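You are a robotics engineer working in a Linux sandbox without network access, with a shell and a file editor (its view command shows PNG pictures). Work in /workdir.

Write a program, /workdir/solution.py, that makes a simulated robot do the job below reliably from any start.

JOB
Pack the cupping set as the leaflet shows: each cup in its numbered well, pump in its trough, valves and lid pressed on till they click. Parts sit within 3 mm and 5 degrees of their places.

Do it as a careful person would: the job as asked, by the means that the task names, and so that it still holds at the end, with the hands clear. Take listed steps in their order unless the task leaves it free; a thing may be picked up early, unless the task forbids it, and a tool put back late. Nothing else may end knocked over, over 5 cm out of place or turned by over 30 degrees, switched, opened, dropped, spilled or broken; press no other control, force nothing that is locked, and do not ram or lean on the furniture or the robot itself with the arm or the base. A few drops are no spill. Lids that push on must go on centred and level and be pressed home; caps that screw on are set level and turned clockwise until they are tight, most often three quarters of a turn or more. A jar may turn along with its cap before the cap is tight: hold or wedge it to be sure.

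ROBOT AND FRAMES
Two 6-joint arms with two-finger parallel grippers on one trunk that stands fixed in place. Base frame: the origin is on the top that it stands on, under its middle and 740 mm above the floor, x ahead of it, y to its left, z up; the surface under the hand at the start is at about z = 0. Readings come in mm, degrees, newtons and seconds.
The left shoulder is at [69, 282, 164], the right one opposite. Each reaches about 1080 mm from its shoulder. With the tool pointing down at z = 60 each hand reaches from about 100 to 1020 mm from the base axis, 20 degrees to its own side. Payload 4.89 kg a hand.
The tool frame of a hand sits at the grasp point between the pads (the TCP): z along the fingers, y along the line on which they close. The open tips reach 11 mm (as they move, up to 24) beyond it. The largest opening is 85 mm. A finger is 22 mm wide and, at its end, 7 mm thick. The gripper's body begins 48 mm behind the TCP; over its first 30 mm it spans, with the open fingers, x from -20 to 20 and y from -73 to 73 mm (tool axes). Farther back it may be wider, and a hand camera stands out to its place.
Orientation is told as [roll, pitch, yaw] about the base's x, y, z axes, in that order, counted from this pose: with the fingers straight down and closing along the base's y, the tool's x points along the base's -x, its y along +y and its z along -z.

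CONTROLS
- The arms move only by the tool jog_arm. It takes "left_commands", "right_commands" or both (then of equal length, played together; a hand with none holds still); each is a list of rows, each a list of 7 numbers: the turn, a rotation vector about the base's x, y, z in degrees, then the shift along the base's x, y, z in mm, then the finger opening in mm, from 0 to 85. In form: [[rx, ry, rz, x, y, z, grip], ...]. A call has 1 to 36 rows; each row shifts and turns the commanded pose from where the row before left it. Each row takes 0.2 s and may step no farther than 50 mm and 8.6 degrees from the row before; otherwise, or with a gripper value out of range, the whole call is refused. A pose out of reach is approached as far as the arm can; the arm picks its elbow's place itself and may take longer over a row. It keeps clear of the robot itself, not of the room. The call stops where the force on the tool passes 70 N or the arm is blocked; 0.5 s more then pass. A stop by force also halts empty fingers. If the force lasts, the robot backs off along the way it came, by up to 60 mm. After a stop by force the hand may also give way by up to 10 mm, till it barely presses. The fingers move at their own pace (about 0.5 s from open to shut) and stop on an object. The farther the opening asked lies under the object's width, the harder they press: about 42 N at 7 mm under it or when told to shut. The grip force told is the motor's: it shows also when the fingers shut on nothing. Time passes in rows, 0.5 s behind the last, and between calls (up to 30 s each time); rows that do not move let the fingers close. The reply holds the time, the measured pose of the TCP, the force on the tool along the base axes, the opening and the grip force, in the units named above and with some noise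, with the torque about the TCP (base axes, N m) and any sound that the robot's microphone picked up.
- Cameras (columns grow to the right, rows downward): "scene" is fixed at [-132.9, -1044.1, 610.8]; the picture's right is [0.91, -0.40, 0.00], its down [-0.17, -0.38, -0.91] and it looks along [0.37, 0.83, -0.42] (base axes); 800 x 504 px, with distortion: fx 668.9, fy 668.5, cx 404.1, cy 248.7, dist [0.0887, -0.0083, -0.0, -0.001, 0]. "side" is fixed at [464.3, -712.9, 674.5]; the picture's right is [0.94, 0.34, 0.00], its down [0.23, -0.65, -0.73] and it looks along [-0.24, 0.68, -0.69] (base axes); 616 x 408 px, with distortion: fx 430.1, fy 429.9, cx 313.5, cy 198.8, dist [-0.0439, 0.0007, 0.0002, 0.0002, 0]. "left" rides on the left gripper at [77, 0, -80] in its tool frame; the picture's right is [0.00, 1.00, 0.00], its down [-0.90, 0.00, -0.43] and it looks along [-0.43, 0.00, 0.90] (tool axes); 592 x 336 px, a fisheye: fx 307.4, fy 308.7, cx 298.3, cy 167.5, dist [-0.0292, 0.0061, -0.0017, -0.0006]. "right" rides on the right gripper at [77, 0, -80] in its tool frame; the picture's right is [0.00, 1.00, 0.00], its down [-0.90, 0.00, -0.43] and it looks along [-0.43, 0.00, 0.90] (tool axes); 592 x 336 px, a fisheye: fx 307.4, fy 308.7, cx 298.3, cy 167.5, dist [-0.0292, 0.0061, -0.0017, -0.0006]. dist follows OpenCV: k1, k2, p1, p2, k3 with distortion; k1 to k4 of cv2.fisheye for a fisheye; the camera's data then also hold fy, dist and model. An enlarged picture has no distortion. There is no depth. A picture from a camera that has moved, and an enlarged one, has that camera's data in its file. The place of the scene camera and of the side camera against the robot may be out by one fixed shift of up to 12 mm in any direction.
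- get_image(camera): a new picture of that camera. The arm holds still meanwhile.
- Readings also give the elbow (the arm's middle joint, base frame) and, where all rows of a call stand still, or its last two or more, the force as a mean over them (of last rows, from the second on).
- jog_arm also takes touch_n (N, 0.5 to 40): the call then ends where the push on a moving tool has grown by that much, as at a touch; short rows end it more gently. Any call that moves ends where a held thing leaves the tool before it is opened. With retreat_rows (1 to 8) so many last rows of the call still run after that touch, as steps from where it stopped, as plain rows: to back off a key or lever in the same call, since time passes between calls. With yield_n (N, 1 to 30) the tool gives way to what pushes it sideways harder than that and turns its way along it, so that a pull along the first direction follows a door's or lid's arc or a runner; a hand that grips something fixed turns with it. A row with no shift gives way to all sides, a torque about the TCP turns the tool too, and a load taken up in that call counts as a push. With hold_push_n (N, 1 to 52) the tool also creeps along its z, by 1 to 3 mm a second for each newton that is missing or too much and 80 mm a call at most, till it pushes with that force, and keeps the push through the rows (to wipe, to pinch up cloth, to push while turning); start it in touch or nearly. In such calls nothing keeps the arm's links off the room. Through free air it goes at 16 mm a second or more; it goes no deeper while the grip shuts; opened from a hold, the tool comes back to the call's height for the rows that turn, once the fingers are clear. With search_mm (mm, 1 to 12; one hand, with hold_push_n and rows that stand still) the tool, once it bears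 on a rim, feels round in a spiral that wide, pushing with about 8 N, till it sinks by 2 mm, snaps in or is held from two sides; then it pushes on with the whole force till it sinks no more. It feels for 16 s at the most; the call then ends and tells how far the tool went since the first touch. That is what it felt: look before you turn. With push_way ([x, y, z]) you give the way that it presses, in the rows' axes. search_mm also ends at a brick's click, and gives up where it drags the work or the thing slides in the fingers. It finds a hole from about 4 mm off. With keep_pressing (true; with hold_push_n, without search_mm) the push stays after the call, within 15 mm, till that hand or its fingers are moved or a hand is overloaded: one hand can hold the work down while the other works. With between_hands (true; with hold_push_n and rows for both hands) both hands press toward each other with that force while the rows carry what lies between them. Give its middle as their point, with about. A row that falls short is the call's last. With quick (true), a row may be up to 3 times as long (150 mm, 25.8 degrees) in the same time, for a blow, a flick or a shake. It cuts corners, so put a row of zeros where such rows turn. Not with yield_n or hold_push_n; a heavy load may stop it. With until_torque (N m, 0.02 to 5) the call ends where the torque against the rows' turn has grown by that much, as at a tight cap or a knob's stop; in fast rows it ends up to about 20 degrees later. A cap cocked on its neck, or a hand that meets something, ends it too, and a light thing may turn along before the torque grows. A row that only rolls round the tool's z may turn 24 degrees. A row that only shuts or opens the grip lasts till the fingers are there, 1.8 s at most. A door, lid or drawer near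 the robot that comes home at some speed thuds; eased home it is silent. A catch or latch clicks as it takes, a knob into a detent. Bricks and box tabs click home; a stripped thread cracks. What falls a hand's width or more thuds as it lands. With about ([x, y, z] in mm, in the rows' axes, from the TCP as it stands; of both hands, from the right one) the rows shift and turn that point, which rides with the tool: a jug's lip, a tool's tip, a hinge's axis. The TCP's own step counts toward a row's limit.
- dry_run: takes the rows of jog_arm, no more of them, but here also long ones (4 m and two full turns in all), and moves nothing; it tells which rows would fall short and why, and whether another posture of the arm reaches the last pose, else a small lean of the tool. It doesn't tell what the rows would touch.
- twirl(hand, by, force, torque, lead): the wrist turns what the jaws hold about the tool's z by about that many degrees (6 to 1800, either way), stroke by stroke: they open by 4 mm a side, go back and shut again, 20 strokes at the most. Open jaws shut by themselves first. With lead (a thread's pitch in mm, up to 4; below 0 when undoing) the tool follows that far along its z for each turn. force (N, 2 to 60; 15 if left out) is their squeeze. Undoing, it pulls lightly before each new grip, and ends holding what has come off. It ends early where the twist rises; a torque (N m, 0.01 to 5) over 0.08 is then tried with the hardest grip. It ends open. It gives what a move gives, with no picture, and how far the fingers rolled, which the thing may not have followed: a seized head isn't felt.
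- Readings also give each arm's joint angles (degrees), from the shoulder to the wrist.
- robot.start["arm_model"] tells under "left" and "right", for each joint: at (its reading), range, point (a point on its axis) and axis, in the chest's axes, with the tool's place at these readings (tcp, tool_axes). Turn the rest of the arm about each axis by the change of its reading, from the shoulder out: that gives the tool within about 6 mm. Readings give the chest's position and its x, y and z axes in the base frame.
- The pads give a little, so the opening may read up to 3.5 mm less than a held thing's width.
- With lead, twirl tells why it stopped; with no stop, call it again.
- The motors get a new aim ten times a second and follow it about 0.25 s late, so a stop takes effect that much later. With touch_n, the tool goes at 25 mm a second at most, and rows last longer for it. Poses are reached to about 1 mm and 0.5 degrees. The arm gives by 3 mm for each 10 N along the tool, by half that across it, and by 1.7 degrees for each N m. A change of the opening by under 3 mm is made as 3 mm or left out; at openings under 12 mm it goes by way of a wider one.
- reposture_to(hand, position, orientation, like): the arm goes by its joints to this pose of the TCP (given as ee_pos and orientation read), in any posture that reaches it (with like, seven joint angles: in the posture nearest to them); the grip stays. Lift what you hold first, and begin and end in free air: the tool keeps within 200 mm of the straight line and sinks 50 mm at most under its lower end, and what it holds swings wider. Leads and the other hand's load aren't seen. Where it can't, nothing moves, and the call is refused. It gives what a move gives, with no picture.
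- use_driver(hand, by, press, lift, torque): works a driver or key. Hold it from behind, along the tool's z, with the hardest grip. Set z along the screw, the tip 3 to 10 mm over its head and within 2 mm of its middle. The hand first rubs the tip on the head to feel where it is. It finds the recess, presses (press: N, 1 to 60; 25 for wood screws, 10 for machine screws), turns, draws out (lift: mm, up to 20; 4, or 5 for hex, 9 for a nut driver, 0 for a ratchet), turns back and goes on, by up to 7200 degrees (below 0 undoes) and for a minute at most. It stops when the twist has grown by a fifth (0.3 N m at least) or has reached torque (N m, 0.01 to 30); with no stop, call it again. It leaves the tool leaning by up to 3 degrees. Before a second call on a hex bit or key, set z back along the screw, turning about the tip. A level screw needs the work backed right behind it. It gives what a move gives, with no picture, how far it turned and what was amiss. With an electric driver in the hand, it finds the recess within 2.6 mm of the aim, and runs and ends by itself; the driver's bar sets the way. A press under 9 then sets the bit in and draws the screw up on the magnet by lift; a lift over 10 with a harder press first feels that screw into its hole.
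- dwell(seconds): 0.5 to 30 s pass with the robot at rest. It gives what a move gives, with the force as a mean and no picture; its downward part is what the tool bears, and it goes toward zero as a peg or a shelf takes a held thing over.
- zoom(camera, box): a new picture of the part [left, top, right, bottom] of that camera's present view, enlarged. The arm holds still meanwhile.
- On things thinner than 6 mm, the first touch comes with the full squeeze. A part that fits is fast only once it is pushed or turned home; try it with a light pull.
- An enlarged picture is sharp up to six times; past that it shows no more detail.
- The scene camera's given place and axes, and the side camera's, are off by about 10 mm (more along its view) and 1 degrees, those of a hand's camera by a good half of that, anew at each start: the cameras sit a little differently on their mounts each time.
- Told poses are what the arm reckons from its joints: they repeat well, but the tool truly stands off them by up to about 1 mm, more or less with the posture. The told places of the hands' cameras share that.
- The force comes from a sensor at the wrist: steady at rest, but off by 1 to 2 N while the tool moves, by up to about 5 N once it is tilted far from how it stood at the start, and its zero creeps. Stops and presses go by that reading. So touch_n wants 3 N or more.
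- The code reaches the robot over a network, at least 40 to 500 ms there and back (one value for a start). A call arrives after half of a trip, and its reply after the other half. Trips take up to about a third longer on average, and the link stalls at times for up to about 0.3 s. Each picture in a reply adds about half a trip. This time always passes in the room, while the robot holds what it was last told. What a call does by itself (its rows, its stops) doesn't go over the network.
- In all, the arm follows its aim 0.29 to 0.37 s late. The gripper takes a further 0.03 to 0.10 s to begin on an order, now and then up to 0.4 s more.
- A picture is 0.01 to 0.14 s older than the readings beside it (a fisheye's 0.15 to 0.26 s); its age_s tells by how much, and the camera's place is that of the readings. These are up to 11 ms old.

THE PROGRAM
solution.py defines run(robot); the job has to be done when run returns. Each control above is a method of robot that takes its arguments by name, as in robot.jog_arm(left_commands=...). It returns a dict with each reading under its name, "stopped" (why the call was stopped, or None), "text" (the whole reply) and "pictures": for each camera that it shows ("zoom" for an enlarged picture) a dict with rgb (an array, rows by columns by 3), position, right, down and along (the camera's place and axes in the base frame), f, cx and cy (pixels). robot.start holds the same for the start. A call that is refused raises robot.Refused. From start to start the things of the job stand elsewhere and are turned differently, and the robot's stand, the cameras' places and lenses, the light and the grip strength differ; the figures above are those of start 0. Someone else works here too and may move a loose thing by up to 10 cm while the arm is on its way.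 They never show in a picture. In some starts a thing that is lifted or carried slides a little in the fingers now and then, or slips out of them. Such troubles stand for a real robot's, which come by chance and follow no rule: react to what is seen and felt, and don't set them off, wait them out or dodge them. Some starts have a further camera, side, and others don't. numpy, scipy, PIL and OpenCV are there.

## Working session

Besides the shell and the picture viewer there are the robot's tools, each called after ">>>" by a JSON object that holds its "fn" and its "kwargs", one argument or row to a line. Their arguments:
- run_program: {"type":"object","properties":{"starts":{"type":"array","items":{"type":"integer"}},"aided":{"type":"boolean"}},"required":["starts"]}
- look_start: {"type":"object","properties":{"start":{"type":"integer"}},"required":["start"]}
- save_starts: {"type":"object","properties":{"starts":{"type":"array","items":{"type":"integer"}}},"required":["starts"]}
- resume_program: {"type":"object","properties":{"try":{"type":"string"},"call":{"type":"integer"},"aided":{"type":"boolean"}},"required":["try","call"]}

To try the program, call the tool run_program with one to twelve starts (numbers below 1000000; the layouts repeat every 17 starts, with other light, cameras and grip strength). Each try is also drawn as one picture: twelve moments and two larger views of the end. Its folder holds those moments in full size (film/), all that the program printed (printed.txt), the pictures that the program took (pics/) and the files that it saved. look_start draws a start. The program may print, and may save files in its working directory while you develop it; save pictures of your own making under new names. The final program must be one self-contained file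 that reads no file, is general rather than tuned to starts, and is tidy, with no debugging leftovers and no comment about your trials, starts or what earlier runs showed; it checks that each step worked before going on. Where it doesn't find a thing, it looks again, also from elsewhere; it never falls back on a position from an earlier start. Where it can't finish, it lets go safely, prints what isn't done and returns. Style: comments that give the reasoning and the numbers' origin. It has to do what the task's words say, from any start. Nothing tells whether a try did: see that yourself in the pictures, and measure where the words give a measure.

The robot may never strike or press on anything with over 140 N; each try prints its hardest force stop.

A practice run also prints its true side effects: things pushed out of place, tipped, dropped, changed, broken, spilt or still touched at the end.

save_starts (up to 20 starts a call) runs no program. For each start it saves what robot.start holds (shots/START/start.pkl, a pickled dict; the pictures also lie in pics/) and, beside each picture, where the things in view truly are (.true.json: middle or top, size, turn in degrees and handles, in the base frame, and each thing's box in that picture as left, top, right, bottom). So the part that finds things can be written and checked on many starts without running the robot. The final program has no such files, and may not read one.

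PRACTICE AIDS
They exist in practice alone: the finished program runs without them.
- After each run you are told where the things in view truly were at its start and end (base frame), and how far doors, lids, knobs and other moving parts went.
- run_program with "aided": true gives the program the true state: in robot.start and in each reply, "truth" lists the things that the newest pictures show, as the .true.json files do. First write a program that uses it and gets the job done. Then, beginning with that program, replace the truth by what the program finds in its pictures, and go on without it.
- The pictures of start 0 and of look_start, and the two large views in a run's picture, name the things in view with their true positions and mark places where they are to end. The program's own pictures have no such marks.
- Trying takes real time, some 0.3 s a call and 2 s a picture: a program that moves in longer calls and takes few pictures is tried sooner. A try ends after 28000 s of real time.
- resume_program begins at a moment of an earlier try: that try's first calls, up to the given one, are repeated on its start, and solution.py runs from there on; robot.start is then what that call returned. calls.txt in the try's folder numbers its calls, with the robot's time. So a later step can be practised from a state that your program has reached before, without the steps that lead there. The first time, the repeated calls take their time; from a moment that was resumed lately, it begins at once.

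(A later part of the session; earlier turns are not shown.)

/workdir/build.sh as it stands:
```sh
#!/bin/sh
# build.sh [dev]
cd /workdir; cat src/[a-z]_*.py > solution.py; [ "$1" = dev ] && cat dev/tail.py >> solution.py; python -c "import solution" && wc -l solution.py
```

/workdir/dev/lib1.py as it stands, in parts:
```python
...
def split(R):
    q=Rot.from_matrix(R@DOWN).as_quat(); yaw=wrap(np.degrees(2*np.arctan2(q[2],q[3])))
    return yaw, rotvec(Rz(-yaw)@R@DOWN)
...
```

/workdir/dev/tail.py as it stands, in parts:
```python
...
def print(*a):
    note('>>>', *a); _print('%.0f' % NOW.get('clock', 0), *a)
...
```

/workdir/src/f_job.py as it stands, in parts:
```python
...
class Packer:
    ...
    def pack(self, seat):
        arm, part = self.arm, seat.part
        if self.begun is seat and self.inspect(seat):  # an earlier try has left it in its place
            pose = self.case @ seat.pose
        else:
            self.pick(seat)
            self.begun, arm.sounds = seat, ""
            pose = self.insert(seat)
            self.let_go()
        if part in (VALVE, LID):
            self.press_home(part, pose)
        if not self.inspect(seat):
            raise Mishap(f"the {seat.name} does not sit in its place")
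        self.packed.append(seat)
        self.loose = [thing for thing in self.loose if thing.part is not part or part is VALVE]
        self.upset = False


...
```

```bash
cd /workdir && sed -i 's/# an earlier try has left it in its place/# a setback may have left it in its seat/' src/f_job.py && ./build.sh && cp solution.py dev/solution_v3.py && md5sum solution.py && cat > dev/check.py <<'E'
"""check.py: lines of 'start: cx cy yaw | 5 cups xyz | pump xyz yaw | 5 valves xyz | lid xyz yaw' on stdin"""
import sys,re,numpy as np
W=[(-88,36),(-19,36),(44,36),(99,36),(99,-36)]
for line in sys.stdin:
    if ':' not in line: continue
    name,rest=line.split(':'); P=[np.array(p.split(),float) for p in rest.split('|')]
    c=P[0]; cups=P[1].reshape(5,3); pump=P[2]; valves=P[3].reshape(5,3); lid=P[4]
    best=None
    for yaw in c[2]+np.arange(-.5,.51,.1):   # the case's turn is told only to a whole degree
        a=np.radians(yaw); R=np.array([[np.cos(a),-np.sin(a)],[np.sin(a),np.cos(a)]]); at=lambda p:c[:2]+R@p
        e=[np.linalg.norm(cups[i]-[*at(W[i]),38]) for i in range(5)]
        v=[min(np.linalg.norm(x-[*at(w),73]) for x in valves) for w in W]
        r=(max(e),max(v),np.linalg.norm(pump[:3]-[*at((-31.5,-40)),31]),np.linalg.norm(lid[:3]-[*c[:2],74]))
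        if best is None or sum(r)<sum(best): best=r
    print(name,'cups %.1f valves %.1f pump %.1f lid %.1f mm;'%best,'pump %.0f lid %.0f deg'%(abs((pump[3]-c[2]+180)%360-180),abs((lid[3]-c[2]+90)%180-90)))
E
```

```text
1699 solution.py
c753af30170d4383ec1359a695d261df  solution.py
```

>>> {"fn": "run_program", "kwargs": {
  "starts": [510,511,512,521,523,525]
}}

```text
start 510: the program ran to its end; ended at 709 s after 465 calls; force stops 0; side effects: none; picture: runs/043_start510/film.png
truly, at the start (base frame, mm): cupping case middle [282.0, 50.0, 17.0], turned -27.0 degrees; largest suction cup middle [387.0, -381.0, 36.0], turned -107.0 degrees; large suction cup middle [433.0, -228.0, 36.0], turned -107.0 degrees; middle suction cup middle [316.0, -323.0, 36.0], turned -107.0 degrees; small suction cup middle [415.0, -306.0, 36.0], turned -107.0 degrees; smallest suction cup middle [349.0, -229.0, 36.0], turned -107.0 degrees; hand suction pump middle [273.0, 325.0, 18.0], turned 73.0 degrees; yellow valve middle [264.0, -165.0, 15.0], turned 73.0 degrees; yellow valve middle [251.0, -209.0, 15.0], turned 73.0 degrees; yellow valve middle [238.0, -253.0, 15.0], turned 73.0 degrees; yellow valve middle [225.0, -297.0, 15.0], turned 73.0 degrees; yellow valve middle [211.0, -341.0, 15.0], turned 73.0 degrees; cupping case lid middle [421.0, 365.0, 62.0], turned -92.0 degrees; cupping set leaflet middle [635.0, 40.0, 133.0], turned -90.0 degrees; black pump tray middle [367.0, 366.0, 7.0], turned -92.0 degrees; black cupping tray middle [319.0, -277.0, 6.0], turned -107.0 degrees
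truly, at the end (base frame, mm): cupping case middle [283.0, 50.0, 17.0], turned -27.0 degrees; largest suction cup middle [220.0, 122.0, 38.0], turned -104.0 degrees; large suction cup middle [282.0, 92.0, 38.0], turned -104.0 degrees; middle suction cup middle [339.0, 64.0, 38.0], turned -93.0 degrees; small suction cup middle [387.0, 38.0, 38.0], turned -59.0 degrees; smallest suction cup middle [355.0, -26.0, 38.0], turned -103.0 degrees; hand suction pump middle [237.0, 29.0, 31.0], turned -26.0 degrees; yellow valve middle [220.0, 122.0, 73.0], turned 76.0 degrees; yellow valve middle [282.0, 92.0, 73.0], turned 77.0 degrees; yellow valve middle [339.0, 64.0, 73.0], turned 76.0 degrees; yellow valve middle [387.0, 38.0, 73.0], turned 77.0 degrees; yellow valve middle [355.0, -26.0, 73.0], turned 77.0 degrees; cupping case lid middle [283.0, 50.0, 74.0], turned -27.0 degrees
The cupping set is packed.

start 511: the program ran to its end; ended at 898 s after 862 calls; force stops 0; side effects: none; picture: runs/043_start511/film.png
truly, at the start (base frame, mm): cupping case middle [258.0, 98.0, 17.0], turned -30.0 degrees; largest suction cup middle [380.0, -323.0, 36.0], turned -103.0 degrees; large suction cup middle [416.0, -168.0, 36.0], turned -103.0 degrees; middle suction cup middle [305.0, -270.0, 36.0], turned -103.0 degrees; small suction cup middle [403.0, -247.0, 36.0], turned -103.0 degrees; smallest suction cup middle [333.0, -174.0, 36.0], turned -103.0 degrees; hand suction pump middle [184.0, 371.0, 14.0], turned -87.0 degrees; yellow valve middle [244.0, -115.0, 15.0], turned 77.0 degrees; yellow valve middle [233.0, -160.0, 15.0], turned 77.0 degrees; yellow valve middle [223.0, -204.0, 15.0], turned 77.0 degrees; yellow valve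 middle [212.0, -249.0, 15.0], turned 77.0 degrees; yellow valve middle [202.0, -294.0, 15.0], turned 77.0 degrees; cupping case lid middle [421.0, 398.0, 62.0], turned -91.0 degrees; black pump tray middle [366.0, 399.0, 7.0], turned -91.0 degrees; pink towel middle [310.0, 731.0, 17.0], its own corners [[334.0, 745.0, 3.0], [239.0, 817.0, 4.0], [253.0, 590.0, 3.0], [443.0, 663.0, 5.0]], 43% lying open; cupping set leaflet middle [634.0, 98.0, 133.0], turned -90.0 degrees
truly, at the end (base frame, mm): cupping case middle [258.0, 97.0, 17.0], turned -30.0 degrees; largest suction cup middle [201.0, 173.0, 38.0], turned -105.0 degrees; large suction cup middle [261.0, 139.0, 38.0], turned -102.0 degrees; middle suction cup middle [314.0, 106.0, 38.0], turned -87.0 degrees; small suction cup middle [361.0, 78.0, 38.0], turned -59.0 degrees; smallest suction cup middle [326.0, 17.0, 38.0], turned -103.0 degrees; hand suction pump middle [210.0, 79.0, 31.0], turned -31.0 degrees; yellow valve middle [201.0, 173.0, 73.0], turned 76.0 degrees; yellow valve middle [261.0, 139.0, 73.0], turned 76.0 degrees; yellow valve middle [314.0, 106.0, 73.0], turned 78.0 degrees; yellow valve middle [361.0, 78.0, 73.0], turned 77.0 degrees; yellow valve middle [326.0, 17.0, 73.0], turned 76.0 degrees; cupping case lid middle [258.0, 97.0, 74.0], turned -30.0 degrees
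Setback: the left hand has no room to grip the pump.
Setback: the left hand has no room to grip the pump.
Setback: the right hand has no room to grip the pump.
The cupping set is packed.

start 512: the program ran to its end; ended at 1069 s after 565 calls; force stops 0; side effects: none; picture: runs/043_start512/film.png
truly, at the start (base frame, mm): cupping case middle [320.0, 130.0, 17.0], turned 22.0 degrees; largest suction cup middle [412.0, -243.0, 36.0], turned -92.0 degrees; large suction cup middle [418.0, -83.0, 36.0], turned -92.0 degrees; middle suction cup middle [329.0, -205.0, 36.0], turned -92.0 degrees; small suction cup middle [420.0, -163.0, 36.0], turned -92.0 degrees; smallest suction cup middle [337.0, -105.0, 36.0], turned -92.0 degrees; hand suction pump middle [275.0, 465.0, 18.0], turned 100.0 degrees; yellow valve middle [239.0, -64.0, 15.0], turned 88.0 degrees; yellow valve middle [237.0, -110.0, 15.0], turned 88.0 degrees; yellow valve middle [235.0, -156.0, 15.0], turned 88.0 degrees; yellow valve middle [234.0, -202.0, 15.0], turned 88.0 degrees; yellow valve middle [232.0, -248.0, 15.0], turned 88.0 degrees; cupping case lid middle [410.0, 445.0, 62.0], turned -90.0 degrees; cupping set leaflet middle [633.0, 155.0, 133.0], turned -93.0 degrees; black pump tray middle [355.0, 445.0, 7.0], turned -90.0 degrees; black cupping tray middle [320.0, -159.0, 6.0], turned -92.0 degrees
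truly, at the end (base frame, mm): cupping case middle [320.0, 130.0, 17.0], turned 22.0 degrees; largest suction cup middle [226.0, 130.0, 38.0], turned -89.0 degrees; large suction cup middle [290.0, 156.0, 38.0], turned -12.0 degrees; middle suction cup middle [349.0, 180.0, 38.0], turned -85.0 degrees; small suction cup middle [400.0, 200.0, 38.0], turned -55.0 degrees; smallest suction cup middle [426.0, 134.0, 38.0], turned -88.0 degrees; hand suction pump middle [304.0, 82.0, 31.0], turned 23.0 degrees; yellow valve middle [226.0, 130.0, 73.0], turned 96.0 degrees; yellow valve middle [290.0, 156.0, 73.0], turned 82.0 degrees; yellow valve middle [349.0, 180.0, 73.0], turned 96.0 degrees; yellow valve middle [400.0, 200.0, 73.0], turned 80.0 degrees; yellow valve middle [426.0, 134.0, 73.0], turned 81.0 degrees; cupping case lid middle [320.0, 130.0, 74.0], turned -158.0 degrees
Setback: the cup 2 is no longer under the fingers.
Setback: the left hand has no room to grip the pump.
Setback: the left hand has no room to grip the pump.
The cupping set is packed.

start 521: the program ran to its end; ended at 1050 s after 546 calls; force stops 0; side effects: none; picture: runs/043_start521/film.png
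truly, at the start (base frame, mm): cupping case middle [369.0, 28.0, 17.0], turned -1.0 degrees; largest suction cup middle [385.0, -370.0, 36.0], turned -94.0 degrees; large suction cup middle [395.0, -211.0, 36.0], turned -94.0 degrees; middle suction cup middle [302.0, -330.0, 36.0], turned -94.0 degrees; small suction cup middle [395.0, -291.0, 36.0], turned -94.0 degrees; smallest suction cup middle [314.0, -231.0, 36.0], turned -94.0 degrees; hand suction pump middle [263.0, 330.0, 18.0], turned -95.0 degrees; yellow valve middle [217.0, -187.0, 15.0], turned 86.0 degrees; yellow valve middle [214.0, -233.0, 15.0], turned 86.0 degrees; yellow valve middle [211.0, -279.0, 15.0], turned 86.0 degrees; yellow valve middle [208.0, -325.0, 15.0], turned 86.0 degrees; yellow valve middle [205.0, -371.0, 15.0], turned 86.0 degrees; cupping case lid middle [514.0, 386.0, 60.0], turned -171.0 degrees; cupping set leaflet middle [627.0, 1.0, 133.0], turned -86.0 degrees; black pump tray middle [371.0, 369.0, 7.0], turned -90.0 degrees; black cupping tray middle [295.0, -284.0, 6.0], turned -94.0 degrees
truly, at the end (base frame, mm): cupping case middle [369.0, 28.0, 17.0], turned -1.0 degrees; largest suction cup middle [283.0, 65.0, 38.0], turned -94.0 degrees; large suction cup middle [350.0, 65.0, 38.0], turned -30.0 degrees; middle suction cup middle [414.0, 63.0, 38.0], turned -35.0 degrees; small suction cup middle [470.0, 62.0, 38.0], turned -38.0 degrees; smallest suction cup middle [468.0, -11.0, 38.0], turned -93.0 degrees; hand suction pump middle [338.0, -12.0, 31.0], turned -2.0 degrees; yellow valve middle [283.0, 65.0, 73.0], turned 85.0 degrees; yellow valve middle [350.0, 65.0, 73.0], turned 85.0 degrees; yellow valve middle [414.0, 63.0, 73.0], turned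 85.0 degrees; yellow valve middle [470.0, 62.0, 73.0], turned 88.0 degrees; yellow valve middle [468.0, -11.0, 73.0], turned 84.0 degrees; cupping case lid middle [369.0, 28.0, 74.0], turned 179.0 degrees
Setback: the cup 2 is no longer under the fingers.
The cupping set is packed.

start 523: the program ran to its end; ended at 720 s after 469 calls; force stops 0; side effects: none; picture: runs/043_start523/film.png
truly, at the start (base frame, mm): cupping case middle [327.0, 29.0, 17.0], turned -175.0 degrees; largest suction cup middle [384.0, -361.0, 36.0], turned -100.0 degrees; large suction cup middle [411.0, -203.0, 36.0], turned -100.0 degrees; middle suction cup middle [306.0, -312.0, 36.0], turned -100.0 degrees; small suction cup middle [402.0, -283.0, 36.0], turned -100.0 degrees; smallest suction cup middle [328.0, -214.0, 36.0], turned -100.0 degrees; hand suction pump middle [237.0, 314.0, 19.0], turned -110.0 degrees; yellow valve middle [236.0, -161.0, 15.0], turned 80.0 degrees; yellow valve middle [228.0, -206.0, 15.0], turned 80.0 degrees; yellow valve middle [220.0, -252.0, 15.0], turned 80.0 degrees; yellow valve middle [212.0, -297.0, 15.0], turned 80.0 degrees; yellow valve middle [204.0, -342.0, 15.0], turned 80.0 degrees; cupping case lid middle [482.0, 417.0, 60.0], turned -178.0 degrees; cupping set leaflet middle [639.0, 68.0, 133.0], turned -88.0 degrees; black pump tray middle [354.0, 368.0, 7.0], turned -92.0 degrees; black cupping tray middle [304.0, -266.0, 6.0], turned -100.0 degrees
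truly, at the end (base frame, mm): cupping case middle [327.0, 29.0, 17.0], turned -175.0 degrees; largest suction cup middle [418.0, 2.0, 38.0], turned -93.0 degrees; large suction cup middle [349.0, -4.0, 38.0], turned -64.0 degrees; middle suction cup middle [287.0, -11.0, 38.0], turned -81.0 degrees; small suction cup middle [232.0, -15.0, 38.0], turned 27.0 degrees; smallest suction cup middle [226.0, 56.0, 38.0], turned -96.0 degrees; hand suction pump middle [354.0, 71.0, 31.0], turned -175.0 degrees; yellow valve middle [418.0, 2.0, 73.0], turned 85.0 degrees; yellow valve middle [349.0, -4.0, 73.0], turned 86.0 degrees; yellow valve middle [287.0, -11.0, 73.0], turned 85.0 degrees; yellow valve middle [232.0, -15.0, 73.0], turned 85.0 degrees; yellow valve middle [226.0, 56.0, 73.0], turned 85.0 degrees; cupping case lid middle [327.0, 29.0, 74.0], turned -175.0 degrees
Setback: the cup 4 is no longer under the fingers.
The cupping set is packed.

start 525: the program ran to its end; ended at 740 s after 454 calls; force stops 0; side effects: none; picture: runs/043_start525/film.png
truly, at the start (base frame, mm): cupping case middle [345.0, -36.0, 17.0], turned 166.0 degrees; largest suction cup middle [415.0, -454.0, 36.0], turned -99.0 degrees; large suction cup middle [440.0, -296.0, 36.0], turned -99.0 degrees; middle suction cup middle [337.0, -407.0, 36.0], turned -99.0 degrees; small suction cup middle [433.0, -376.0, 36.0], turned -99.0 degrees; smallest suction cup middle [357.0, -308.0, 36.0], turned -99.0 degrees; hand suction pump middle [267.0, 236.0, 18.0], turned -89.0 degrees; yellow valve middle [264.0, -257.0, 15.0], turned 81.0 degrees; yellow valve middle [257.0, -302.0, 15.0], turned 81.0 degrees; yellow valve middle [250.0, -348.0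, 15.0], turned 81.0 degrees; yellow valve middle [243.0, -393.0, 15.0], turned 81.0 degrees; yellow valve middle [236.0, -439.0, 15.0], turned 81.0 degrees; cupping case lid middle [467.0, 290.0, 60.0], turned -161.0 degrees; cupping set leaflet middle [644.0, -145.0, 133.0], turned -90.0 degrees; black cupping tray middle [334.0, -361.0, 6.0], turned -99.0 degrees; black pump tray middle [352.0, 233.0, 7.0], turned -89.0 degrees
truly, at the end (base frame, mm): cupping case middle [345.0, -36.0, 17.0], turned 166.0 degrees; largest suction cup middle [423.0, -92.0, 38.0], turned -94.0 degrees; large suction cup middle [355.0, -75.0, 38.0], turned -85.0 degrees; middle suction cup middle [294.0, -60.0, 38.0], turned -86.0 degrees; small suction cup middle [240.0, -48.0, 38.0], turned -54.0 degrees; smallest suction cup middle [257.0, 23.0, 38.0], turned -69.0 degrees; hand suction pump middle [387.0, -5.0, 31.0], turned 165.0 degrees; yellow valve middle [423.0, -92.0, 73.0], turned 82.0 degrees; yellow valve middle [355.0, -75.0, 73.0], turned 82.0 degrees; yellow valve middle [294.0, -60.0, 73.0], turned 79.0 degrees; yellow valve middle [240.0, -48.0, 73.0], turned 77.0 degrees; yellow valve middle [257.0, 23.0, 73.0], turned 82.0 degrees; cupping case lid middle [345.0, -36.0, 74.0], turned 166.0 degrees
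The cupping set is packed.
```

```bash
cd /workdir && cat > dev/final.txt <<'E'
510: 283 50 -27 | 220 122 38 282 92 38 339 64 38 387 38 38 355 -26 38 | 237 29 31 -26 | 220 122 73 282 92 73 339 64 73 387 38 73 355 -26 73 | 283 50 74 -27
511: 258 97 -30 | 201 173 38 261 139 38 314 106 38 361 78 38 326 17 38 | 210 79 31 -31 | 201 173 73 261 139 73 314 106 73 361 78 73 326 17 73 | 258 97 74 -30
512: 320 130 22 | 226 130 38 290 156 38 349 180 38 400 200 38 426 134 38 | 304 82 31 23 | 226 130 73 290 156 73 349 180 73 400 200 73 426 134 73 | 320 130 74 -158
521: 369 28 -1 | 283 65 38 350 65 38 414 63 38 470 62 38 468 -11 38 | 338 -12 31 -2 | 283 65 73 350 65 73 414 63 73 470 62 73 468 -11 73 | 369 28 74 179
523: 327 29 -175 | 418 2 38 349 -4 38 287 -11 38 232 -15 38 226 56 38 | 354 71 31 -175 | 418 2 73 349 -4 73 287 -11 73 232 -15 73 226 56 73 | 327 29 74 -175
525: 345 -36 166 | 423 -92 38 355 -75 38 294 -60 38 240 -48 38 257 23 38 | 387 -5 31 165 | 423 -92 73 355 -75 73 294 -60 73 240 -48 73 257 23 73 | 345 -36 74 166
E
python3 dev/check.py < dev/final.txt
```

```text
510 cups 1.5 valves 1.5 pump 0.7 lid 0.0 mm; pump 1 lid 0 deg
511 cups 1.7 valves 1.7 pump 0.7 lid 0.0 mm; pump 1 lid 0 deg
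512 cups 1.5 valves 1.5 pump 1.7 lid 0.0 mm; pump 1 lid 0 deg
521 cups 1.5 valves 1.5 pump 1.3 lid 0.0 mm; pump 1 lid 0 deg
523 cups 1.1 valves 1.1 pump 1.0 lid 0.0 mm; pump 0 lid 0 deg
525 cups 0.9 valves 0.9 pump 2.1 lid 0.0 mm; pump 1 lid 0 deg
```

>>> {"fn": "run_program", "kwargs": {
  "starts": [513,514,522,524,526,520]
}}

```text
start 513: the program ran to its end; ended at 891 s after 485 calls; force stops 0; side effects: none; picture: runs/044_start513/film.png
truly, at the start (base frame, mm): cupping case middle [333.0, 230.0, 17.0], turned -176.0 degrees; largest suction cup middle [379.0, -177.0, 36.0], turned -93.0 degrees; large suction cup middle [388.0, -17.0, 36.0], turned -93.0 degrees; middle suction cup middle [296.0, -137.0, 36.0], turned -93.0 degrees; small suction cup middle [388.0, -97.0, 36.0], turned -93.0 degrees; smallest suction cup middle [307.0, -37.0, 36.0], turned -93.0 degrees; hand suction pump middle [268.0, 573.0, 18.0], turned -105.0 degrees; yellow valve middle [209.0, 5.0, 15.0], turned 87.0 degrees; yellow valve middle [206.0, -40.0, 15.0], turned 87.0 degrees; yellow valve middle [204.0, -86.0, 15.0], turned 87.0 degrees; yellow valve middle [201.0, -132.0, 15.0], turned 87.0 degrees; yellow valve middle [198.0, -178.0, 15.0], turned 87.0 degrees; cupping case lid middle [441.0, 529.0, 59.0], turned -88.0 degrees; black pump tray middle [355.0, 545.0, 7.0], turned -90.0 degrees; black cupping tray middle [288.0, -91.0, 6.0], turned -93.0 degrees; cupping set leaflet middle [635.0, 240.0, 133.0], turned -90.0 degrees
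truly, at the end (base frame, mm): cupping case middle [333.0, 230.0, 17.0], turned -176.0 degrees; largest suction cup middle [423.0, 200.0, 38.0], turned -87.0 degrees; large suction cup middle [356.0, 197.0, 38.0], turned -119.0 degrees; middle suction cup middle [292.0, 192.0, 38.0], turned -101.0 degrees; small suction cup middle [237.0, 187.0, 38.0], turned -178.0 degrees; smallest suction cup middle [232.0, 259.0, 38.0], turned -90.0 degrees; hand suction pump middle [363.0, 274.0, 31.0], turned -176.0 degrees; yellow valve middle [423.0, 200.0, 73.0], turned 90.0 degrees; yellow valve middle [356.0, 197.0, 73.0], turned 90.0 degrees; yellow valve middle [237.0, 187.0, 73.0], turned 107.0 degrees; yellow valve middle [292.0, 192.0, 73.0], turned 107.0 degrees; yellow valve middle [232.0, 259.0, 73.0], turned 91.0 degrees; cupping case lid middle [333.0, 230.0, 74.0], turned 4.0 degrees
Setback: the valve is no longer under the fingers.
The cupping set is packed.

start 514: the program ran to its end; ended at 692 s after 466 calls; force stops 0; side effects: none; picture: runs/044_start514/film.png
truly, at the start (base frame, mm): cupping case middle [267.0, 75.0, 17.0], turned 173.0 degrees; largest suction cup middle [416.0, -375.0, 36.0], turned -99.0 degrees; large suction cup middle [440.0, -217.0, 36.0], turned -99.0 degrees; middle suction cup middle [337.0, -327.0, 36.0], turned -99.0 degrees; small suction cup middle [433.0, -297.0, 36.0], turned -99.0 degrees; smallest suction cup middle [357.0, -229.0, 36.0], turned -99.0 degrees; hand suction pump middle [245.0, 270.0, 18.0], turned 93.0 degrees; yellow valve middle [264.0, -177.0, 15.0], turned 81.0 degrees; yellow valve middle [257.0, -223.0, 15.0], turned 81.0 degrees; yellow valve middle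 [250.0, -268.0, 15.0], turned 81.0 degrees; yellow valve middle [243.0, -314.0, 15.0], turned 81.0 degrees; yellow valve middle [236.0, -359.0, 15.0], turned 81.0 degrees; cupping case lid middle [450.0, 313.0, 58.0], turned -90.0 degrees; cupping set leaflet middle [635.0, 40.0, 133.0], turned -90.0 degrees; black pump tray middle [355.0, 345.0, 7.0], turned -90.0 degrees; black cupping tray middle [334.0, -281.0, 6.0], turned -99.0 degrees
truly, at the end (base frame, mm): cupping case middle [268.0, 75.0, 17.0], turned 173.0 degrees; largest suction cup middle [351.0, 28.0, 38.0], turned -100.0 degrees; large suction cup middle [284.0, 38.0, 38.0], turned -124.0 degrees; middle suction cup middle [219.0, 44.0, 38.0], turned -119.0 degrees; small suction cup middle [165.0, 50.0, 38.0], turned -151.0 degrees; smallest suction cup middle [174.0, 122.0, 38.0], turned -111.0 degrees; hand suction pump middle [305.0, 110.0, 31.0], turned 175.0 degrees; yellow valve middle [351.0, 28.0, 73.0], turned 75.0 degrees; yellow valve middle [284.0, 38.0, 73.0], turned 75.0 degrees; yellow valve middle [219.0, 44.0, 73.0], turned 73.0 degrees; yellow valve middle [165.0, 50.0, 73.0], turned 74.0 degrees; yellow valve middle [174.0, 122.0, 73.0], turned 74.0 degrees; cupping case lid middle [268.0, 75.0, 74.0], turned -7.0 degrees
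The cupping set is packed.

start 522: the program ran to its end; ended at 669 s after 460 calls; force stops 0; side effects: none; picture: runs/044_start522/film.png
truly, at the start (base frame, mm): cupping case middle [346.0, -58.0, 17.0], turned -18.0 degrees; largest suction cup middle [406.0, -463.0, 36.0], turned -90.0 degrees; large suction cup middle [405.0, -303.0, 36.0], turned -90.0 degrees; middle suction cup middle [321.0, -428.0, 36.0], turned -90.0 degrees; small suction cup middle [411.0, -383.0, 36.0], turned -90.0 degrees; smallest suction cup middle [325.0, -328.0, 36.0], turned -90.0 degrees; hand suction pump middle [181.0, 249.0, 14.0], turned -80.0 degrees; yellow valve middle [225.0, -291.0, 15.0], turned 90.0 degrees; yellow valve middle [225.0, -337.0, 15.0], turned 90.0 degrees; yellow valve middle [226.0, -383.0, 15.0], turned 90.0 degrees; yellow valve middle [226.0, -429.0, 15.0], turned 90.0 degrees; yellow valve middle [226.0, -475.0, 15.0], turned 90.0 degrees; cupping case lid middle [506.0, 300.0, 59.0], turned -166.0 degrees; cupping set leaflet middle [630.0, -149.0, 133.0], turned -91.0 degrees; yellow t-shirt middle [293.0, -671.0, 32.0], its own corners (two of the hem, then the upper outer ends) [[214.0, -675.0, 1.0], [286.0, -667.0, 1.0], [342.0, -769.0, 1.0], [238.0, -594.0, 1.0]], the middle of its top edge [377.0, -694.0, 5.0], 20% lying open; black pump tray middle [371.0, 238.0, 7.0], turned -89.0 degrees
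truly, at the end (base frame, mm): cupping case middle [347.0, -58.0, 17.0], turned -18.0 degrees; largest suction cup middle [274.0, 2.0, 38.0], turned -92.0 degrees; large suction cup middle [340.0, -18.0, 38.0], turned -72.0 degrees; middle suction cup middle [399.0, -37.0, 38.0], turned -124.0 degrees; small suction cup middle [452.0, -54.0, 38.0], turned -137.0 degrees; smallest suction cup middle [431.0, -122.0, 38.0], turned -92.0 degrees; hand suction pump middle [305.0, -86.0, 31.0], turned -18.0 degrees; yellow valve middle [274.0, 2.0, 73.0], turned 87.0 degrees; yellow valve middle [340.0, -18.0, 73.0], turned 87.0 degrees; yellow valve middle [399.0, -37.0, 73.0], turned 88.0 degrees; yellow valve middle [452.0, -54.0, 73.0], turned 88.0 degrees; yellow valve middle [431.0, -122.0, 73.0], turned 87.0 degrees; cupping case lid middle [347.0, -58.0, 74.0], turned 162.0 degrees
The cupping set is packed.

start 524: the program ran to its end; ended at 744 s after 475 calls; force stops 0; side effects: none; picture: runs/044_start524/film.png
truly, at the start (base frame, mm): cupping case middle [247.0, -58.0, 17.0], turned 96.0 degrees; largest suction cup middle [442.0, -446.0, 36.0], turned -86.0 degrees; large suction cup middle [431.0, -286.0, 36.0], turned -86.0 degrees; middle suction cup middle [355.0, -417.0, 36.0], turned -86.0 degrees; small suction cup middle [442.0, -366.0, 36.0], turned -86.0 degrees; smallest suction cup middle [353.0, -316.0, 36.0], turned -86.0 degrees; hand suction pump middle [270.0, 249.0, 18.0], turned -90.0 degrees; yellow valve middle [251.0, -286.0, 15.0], turned 94.0 degrees; yellow valve middle [254.0, -332.0, 15.0], turned 94.0 degrees; yellow valve middle [257.0, -378.0, 15.0], turned 94.0 degrees; yellow valve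 middle [260.0, -424.0, 15.0], turned 94.0 degrees; yellow valve middle [263.0, -470.0, 15.0], turned 94.0 degrees; cupping case lid middle [410.0, 245.0, 62.0], turned -90.0 degrees; cupping set leaflet middle [630.0, -40.0, 133.0], turned -90.0 degrees; black cupping tray middle [342.0, -372.0, 6.0], turned -86.0 degrees; black pump tray middle [355.0, 245.0, 7.0], turned -90.0 degrees
truly, at the end (base frame, mm): cupping case middle [247.0, -58.0, 17.0], turned 96.0 degrees; largest suction cup middle [221.0, -150.0, 38.0], turned -84.0 degrees; large suction cup middle [215.0, -80.0, 38.0], turned -142.0 degrees; middle suction cup middle [208.0, -18.0, 38.0], turned -1.0 degrees; small suction cup middle [201.0, 36.0, 38.0], turned -124.0 degrees; smallest suction cup middle [273.0, 44.0, 38.0], turned -82.0 degrees; hand suction pump middle [289.0, -87.0, 31.0], turned 96.0 degrees; yellow valve middle [221.0, -150.0, 73.0], turned 129.0 degrees; yellow valve middle [215.0, -80.0, 73.0], turned 127.0 degrees; yellow valve middle [208.0, -18.0, 73.0], turned 159.0 degrees; yellow valve middle [201.0, 36.0, 73.0], turned 103.0 degrees; yellow valve middle [273.0, 44.0, 73.0], turned 100.0 degrees; cupping case lid middle [247.0, -58.0, 74.0], turned -84.0 degrees
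Setback: the cup 3 is no longer under the fingers.
The cupping set is packed.

start 526: the program ran to its end; ended at 722 s after 457 calls; force stops 0; side effects: none; picture: runs/044_start526/film.png
truly, at the start (base frame, mm): cupping case middle [298.0, 16.0, 17.0], turned 20.0 degrees; largest suction cup middle [407.0, -395.0, 36.0], turned -90.0 degrees; large suction cup middle [407.0, -235.0, 36.0], turned -90.0 degrees; middle suction cup middle [322.0, -360.0, 36.0], turned -90.0 degrees; small suction cup middle [412.0, -315.0, 36.0], turned -90.0 degrees; smallest suction cup middle [327.0, -260.0, 36.0], turned -90.0 degrees; hand suction pump middle [220.0, 309.0, 18.0], turned -84.0 degrees; yellow valve middle [227.0, -224.0, 15.0], turned 90.0 degrees; yellow valve middle [227.0, -270.0, 15.0], turned 90.0 degrees; yellow valve middle [227.0, -316.0, 15.0], turned 90.0 degrees; yellow valve middle [227.0, -362.0, 15.0], turned 90.0 degrees; yellow valve middle [227.0, -408.0, 15.0], turned 90.0 degrees; cupping case lid middle [359.0, 321.0, 62.0], turned -84.0 degrees; cupping set leaflet middle [588.0, -3.0, 133.0], turned -89.0 degrees; black cupping tray middle [312.0, -315.0, 6.0], turned -90.0 degrees; black pump tray middle [304.0, 315.0, 7.0], turned -84.0 degrees
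truly, at the end (base frame, mm): cupping case middle [298.0, 16.0, 17.0], turned 20.0 degrees; largest suction cup middle [203.0, 21.0, 38.0], turned -85.0 degrees; large suction cup middle [270.0, 45.0, 38.0], turned -100.0 degrees; middle suction cup middle [328.0, 66.0, 38.0], turned -108.0 degrees; small suction cup middle [380.0, 83.0, 38.0], turned -160.0 degrees; smallest suction cup middle [404.0, 16.0, 38.0], turned -84.0 degrees; hand suction pump middle [282.0, -32.0, 31.0], turned 20.0 degrees; yellow valve middle [203.0, 21.0, 73.0], turned 95.0 degrees; yellow valve middle [270.0, 45.0, 73.0], turned 94.0 degrees; yellow valve middle [328.0, 66.0, 73.0], turned 95.0 degrees; yellow valve middle [380.0, 83.0, 73.0], turned 95.0 degrees; yellow valve middle [404.0, 16.0, 73.0], turned 95.0 degrees; cupping case lid middle [298.0, 16.0, 74.0], turned -160.0 degrees
The cupping set is packed.

start 520: the program ran to its end; ended at 727 s after 450 calls; force stops 0; side effects: none; picture: runs/044_start520/film.png
truly, at the start (base frame, mm): cupping case middle [309.0, -53.0, 17.0], turned 21.0 degrees; largest suction cup middle [423.0, -471.0, 36.0], turned -94.0 degrees; large suction cup middle [434.0, -311.0, 36.0], turned -94.0 degrees; middle suction cup middle [341.0, -430.0, 36.0], turned -94.0 degrees; small suction cup middle [434.0, -391.0, 36.0], turned -94.0 degrees; smallest suction cup middle [353.0, -331.0, 36.0], turned -94.0 degrees; hand suction pump middle [264.0, 237.0, 18.0], turned 96.0 degrees; yellow valve middle [255.0, -287.0, 15.0], turned 86.0 degrees; yellow valve middle [252.0, -333.0, 15.0], turned 86.0 degrees; yellow valve middle [249.0, -379.0, 15.0], turned 86.0 degrees; yellow valve middle [246.0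, -425.0, 15.0], turned 86.0 degrees; yellow valve middle [243.0, -471.0, 15.0], turned 86.0 degrees; cupping case lid middle [461.0, 336.0, 57.0], turned -9.0 degrees; cupping set leaflet middle [626.0, -43.0, 133.0], turned -88.0 degrees; black pump tray middle [352.0, 264.0, 7.0], turned -92.0 degrees; black cupping tray middle [334.0, -385.0, 6.0], turned -94.0 degrees
truly, at the end (base frame, mm): cupping case middle [309.0, -53.0, 17.0], turned 21.0 degrees; largest suction cup middle [214.0, -50.0, 38.0], turned -99.0 degrees; large suction cup middle [279.0, -25.0, 38.0], turned -92.0 degrees; middle suction cup middle [338.0, -3.0, 38.0], turned -103.0 degrees; small suction cup middle [390.0, 16.0, 38.0], turned -133.0 degrees; smallest suction cup middle [416.0, -51.0, 38.0], turned -88.0 degrees; hand suction pump middle [294.0, -101.0, 31.0], turned 20.0 degrees; yellow valve middle [214.0, -50.0, 73.0], turned 93.0 degrees; yellow valve middle [279.0, -25.0, 73.0], turned 93.0 degrees; yellow valve middle [338.0, -3.0, 73.0], turned 92.0 degrees; yellow valve middle [390.0, 16.0, 73.0], turned 90.0 degrees; yellow valve middle [416.0, -51.0, 73.0], turned 92.0 degrees; cupping case lid middle [309.0, -53.0, 74.0], turned 21.0 degrees
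The cupping set is packed.
```

```bash
cd /workdir && cat >> dev/final.txt <<'E'
513: 333 230 -176 | 423 200 38 356 197 38 292 192 38 237 187 38 232 259 38 | 363 274 31 -176 | 423 200 73 356 197 73 237 187 73 292 192 73 232 259 73 | 333 230 74 4
514: 268 75 173 | 351 28 38 284 38 38 219 44 38 165 50 38 174 122 38 | 305 110 31 175 | 351 28 73 284 38 73 219 44 73 165 50 73 174 122 73 | 268 75 74 -7
522: 347 -58 -18 | 274 2 38 340 -18 38 399 -37 38 452 -54 38 431 -122 38 | 305 -86 31 -18 | 274 2 73 340 -18 73 399 -37 73 452 -54 73 431 -122 73 | 347 -58 74 162
524: 247 -58 96 | 221 -150 38 215 -80 38 208 -18 38 201 36 38 273 44 38 | 289 -87 31 96 | 221 -150 73 215 -80 73 208 -18 73 201 36 73 273 44 73 | 247 -58 74 -84
526: 298 16 20 | 203 21 38 270 45 38 328 66 38 380 83 38 404 16 38 | 282 -32 31 20 | 203 21 73 270 45 73 328 66 73 380 83 73 404 16 73 | 298 16 74 -160
520: 309 -53 21 | 214 -50 38 279 -25 38 338 -3 38 390 16 38 416 -51 38 | 294 -101 31 20 | 214 -50 73 279 -25 73 338 -3 73 390 16 73 416 -51 73 | 309 -53 74 21
E
python3 dev/check.py < dev/final.txt | tail -6; md5sum solution.py
```

```text
513 cups 1.9 valves 1.9 pump 2.4 lid 0.0 mm; pump 0 lid 0 deg
514 cups 1.5 valves 1.5 pump 1.7 lid 0.0 mm; pump 2 lid 0 deg
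522 cups 0.8 valves 0.8 pump 0.7 lid 0.0 mm; pump 0 lid 0 deg
524 cups 2.0 valves 2.0 pump 1.7 lid 0.0 mm; pump 0 lid 0 deg
526 cups 2.4 valves 2.4 pump 0.4 lid 0.0 mm; pump 0 lid 0 deg
520 cups 1.7 valves 1.7 pump 0.6 lid 0.0 mm; pump 1 lid 0 deg
c753af30170d4383ec1359a695d261df  solution.py
```

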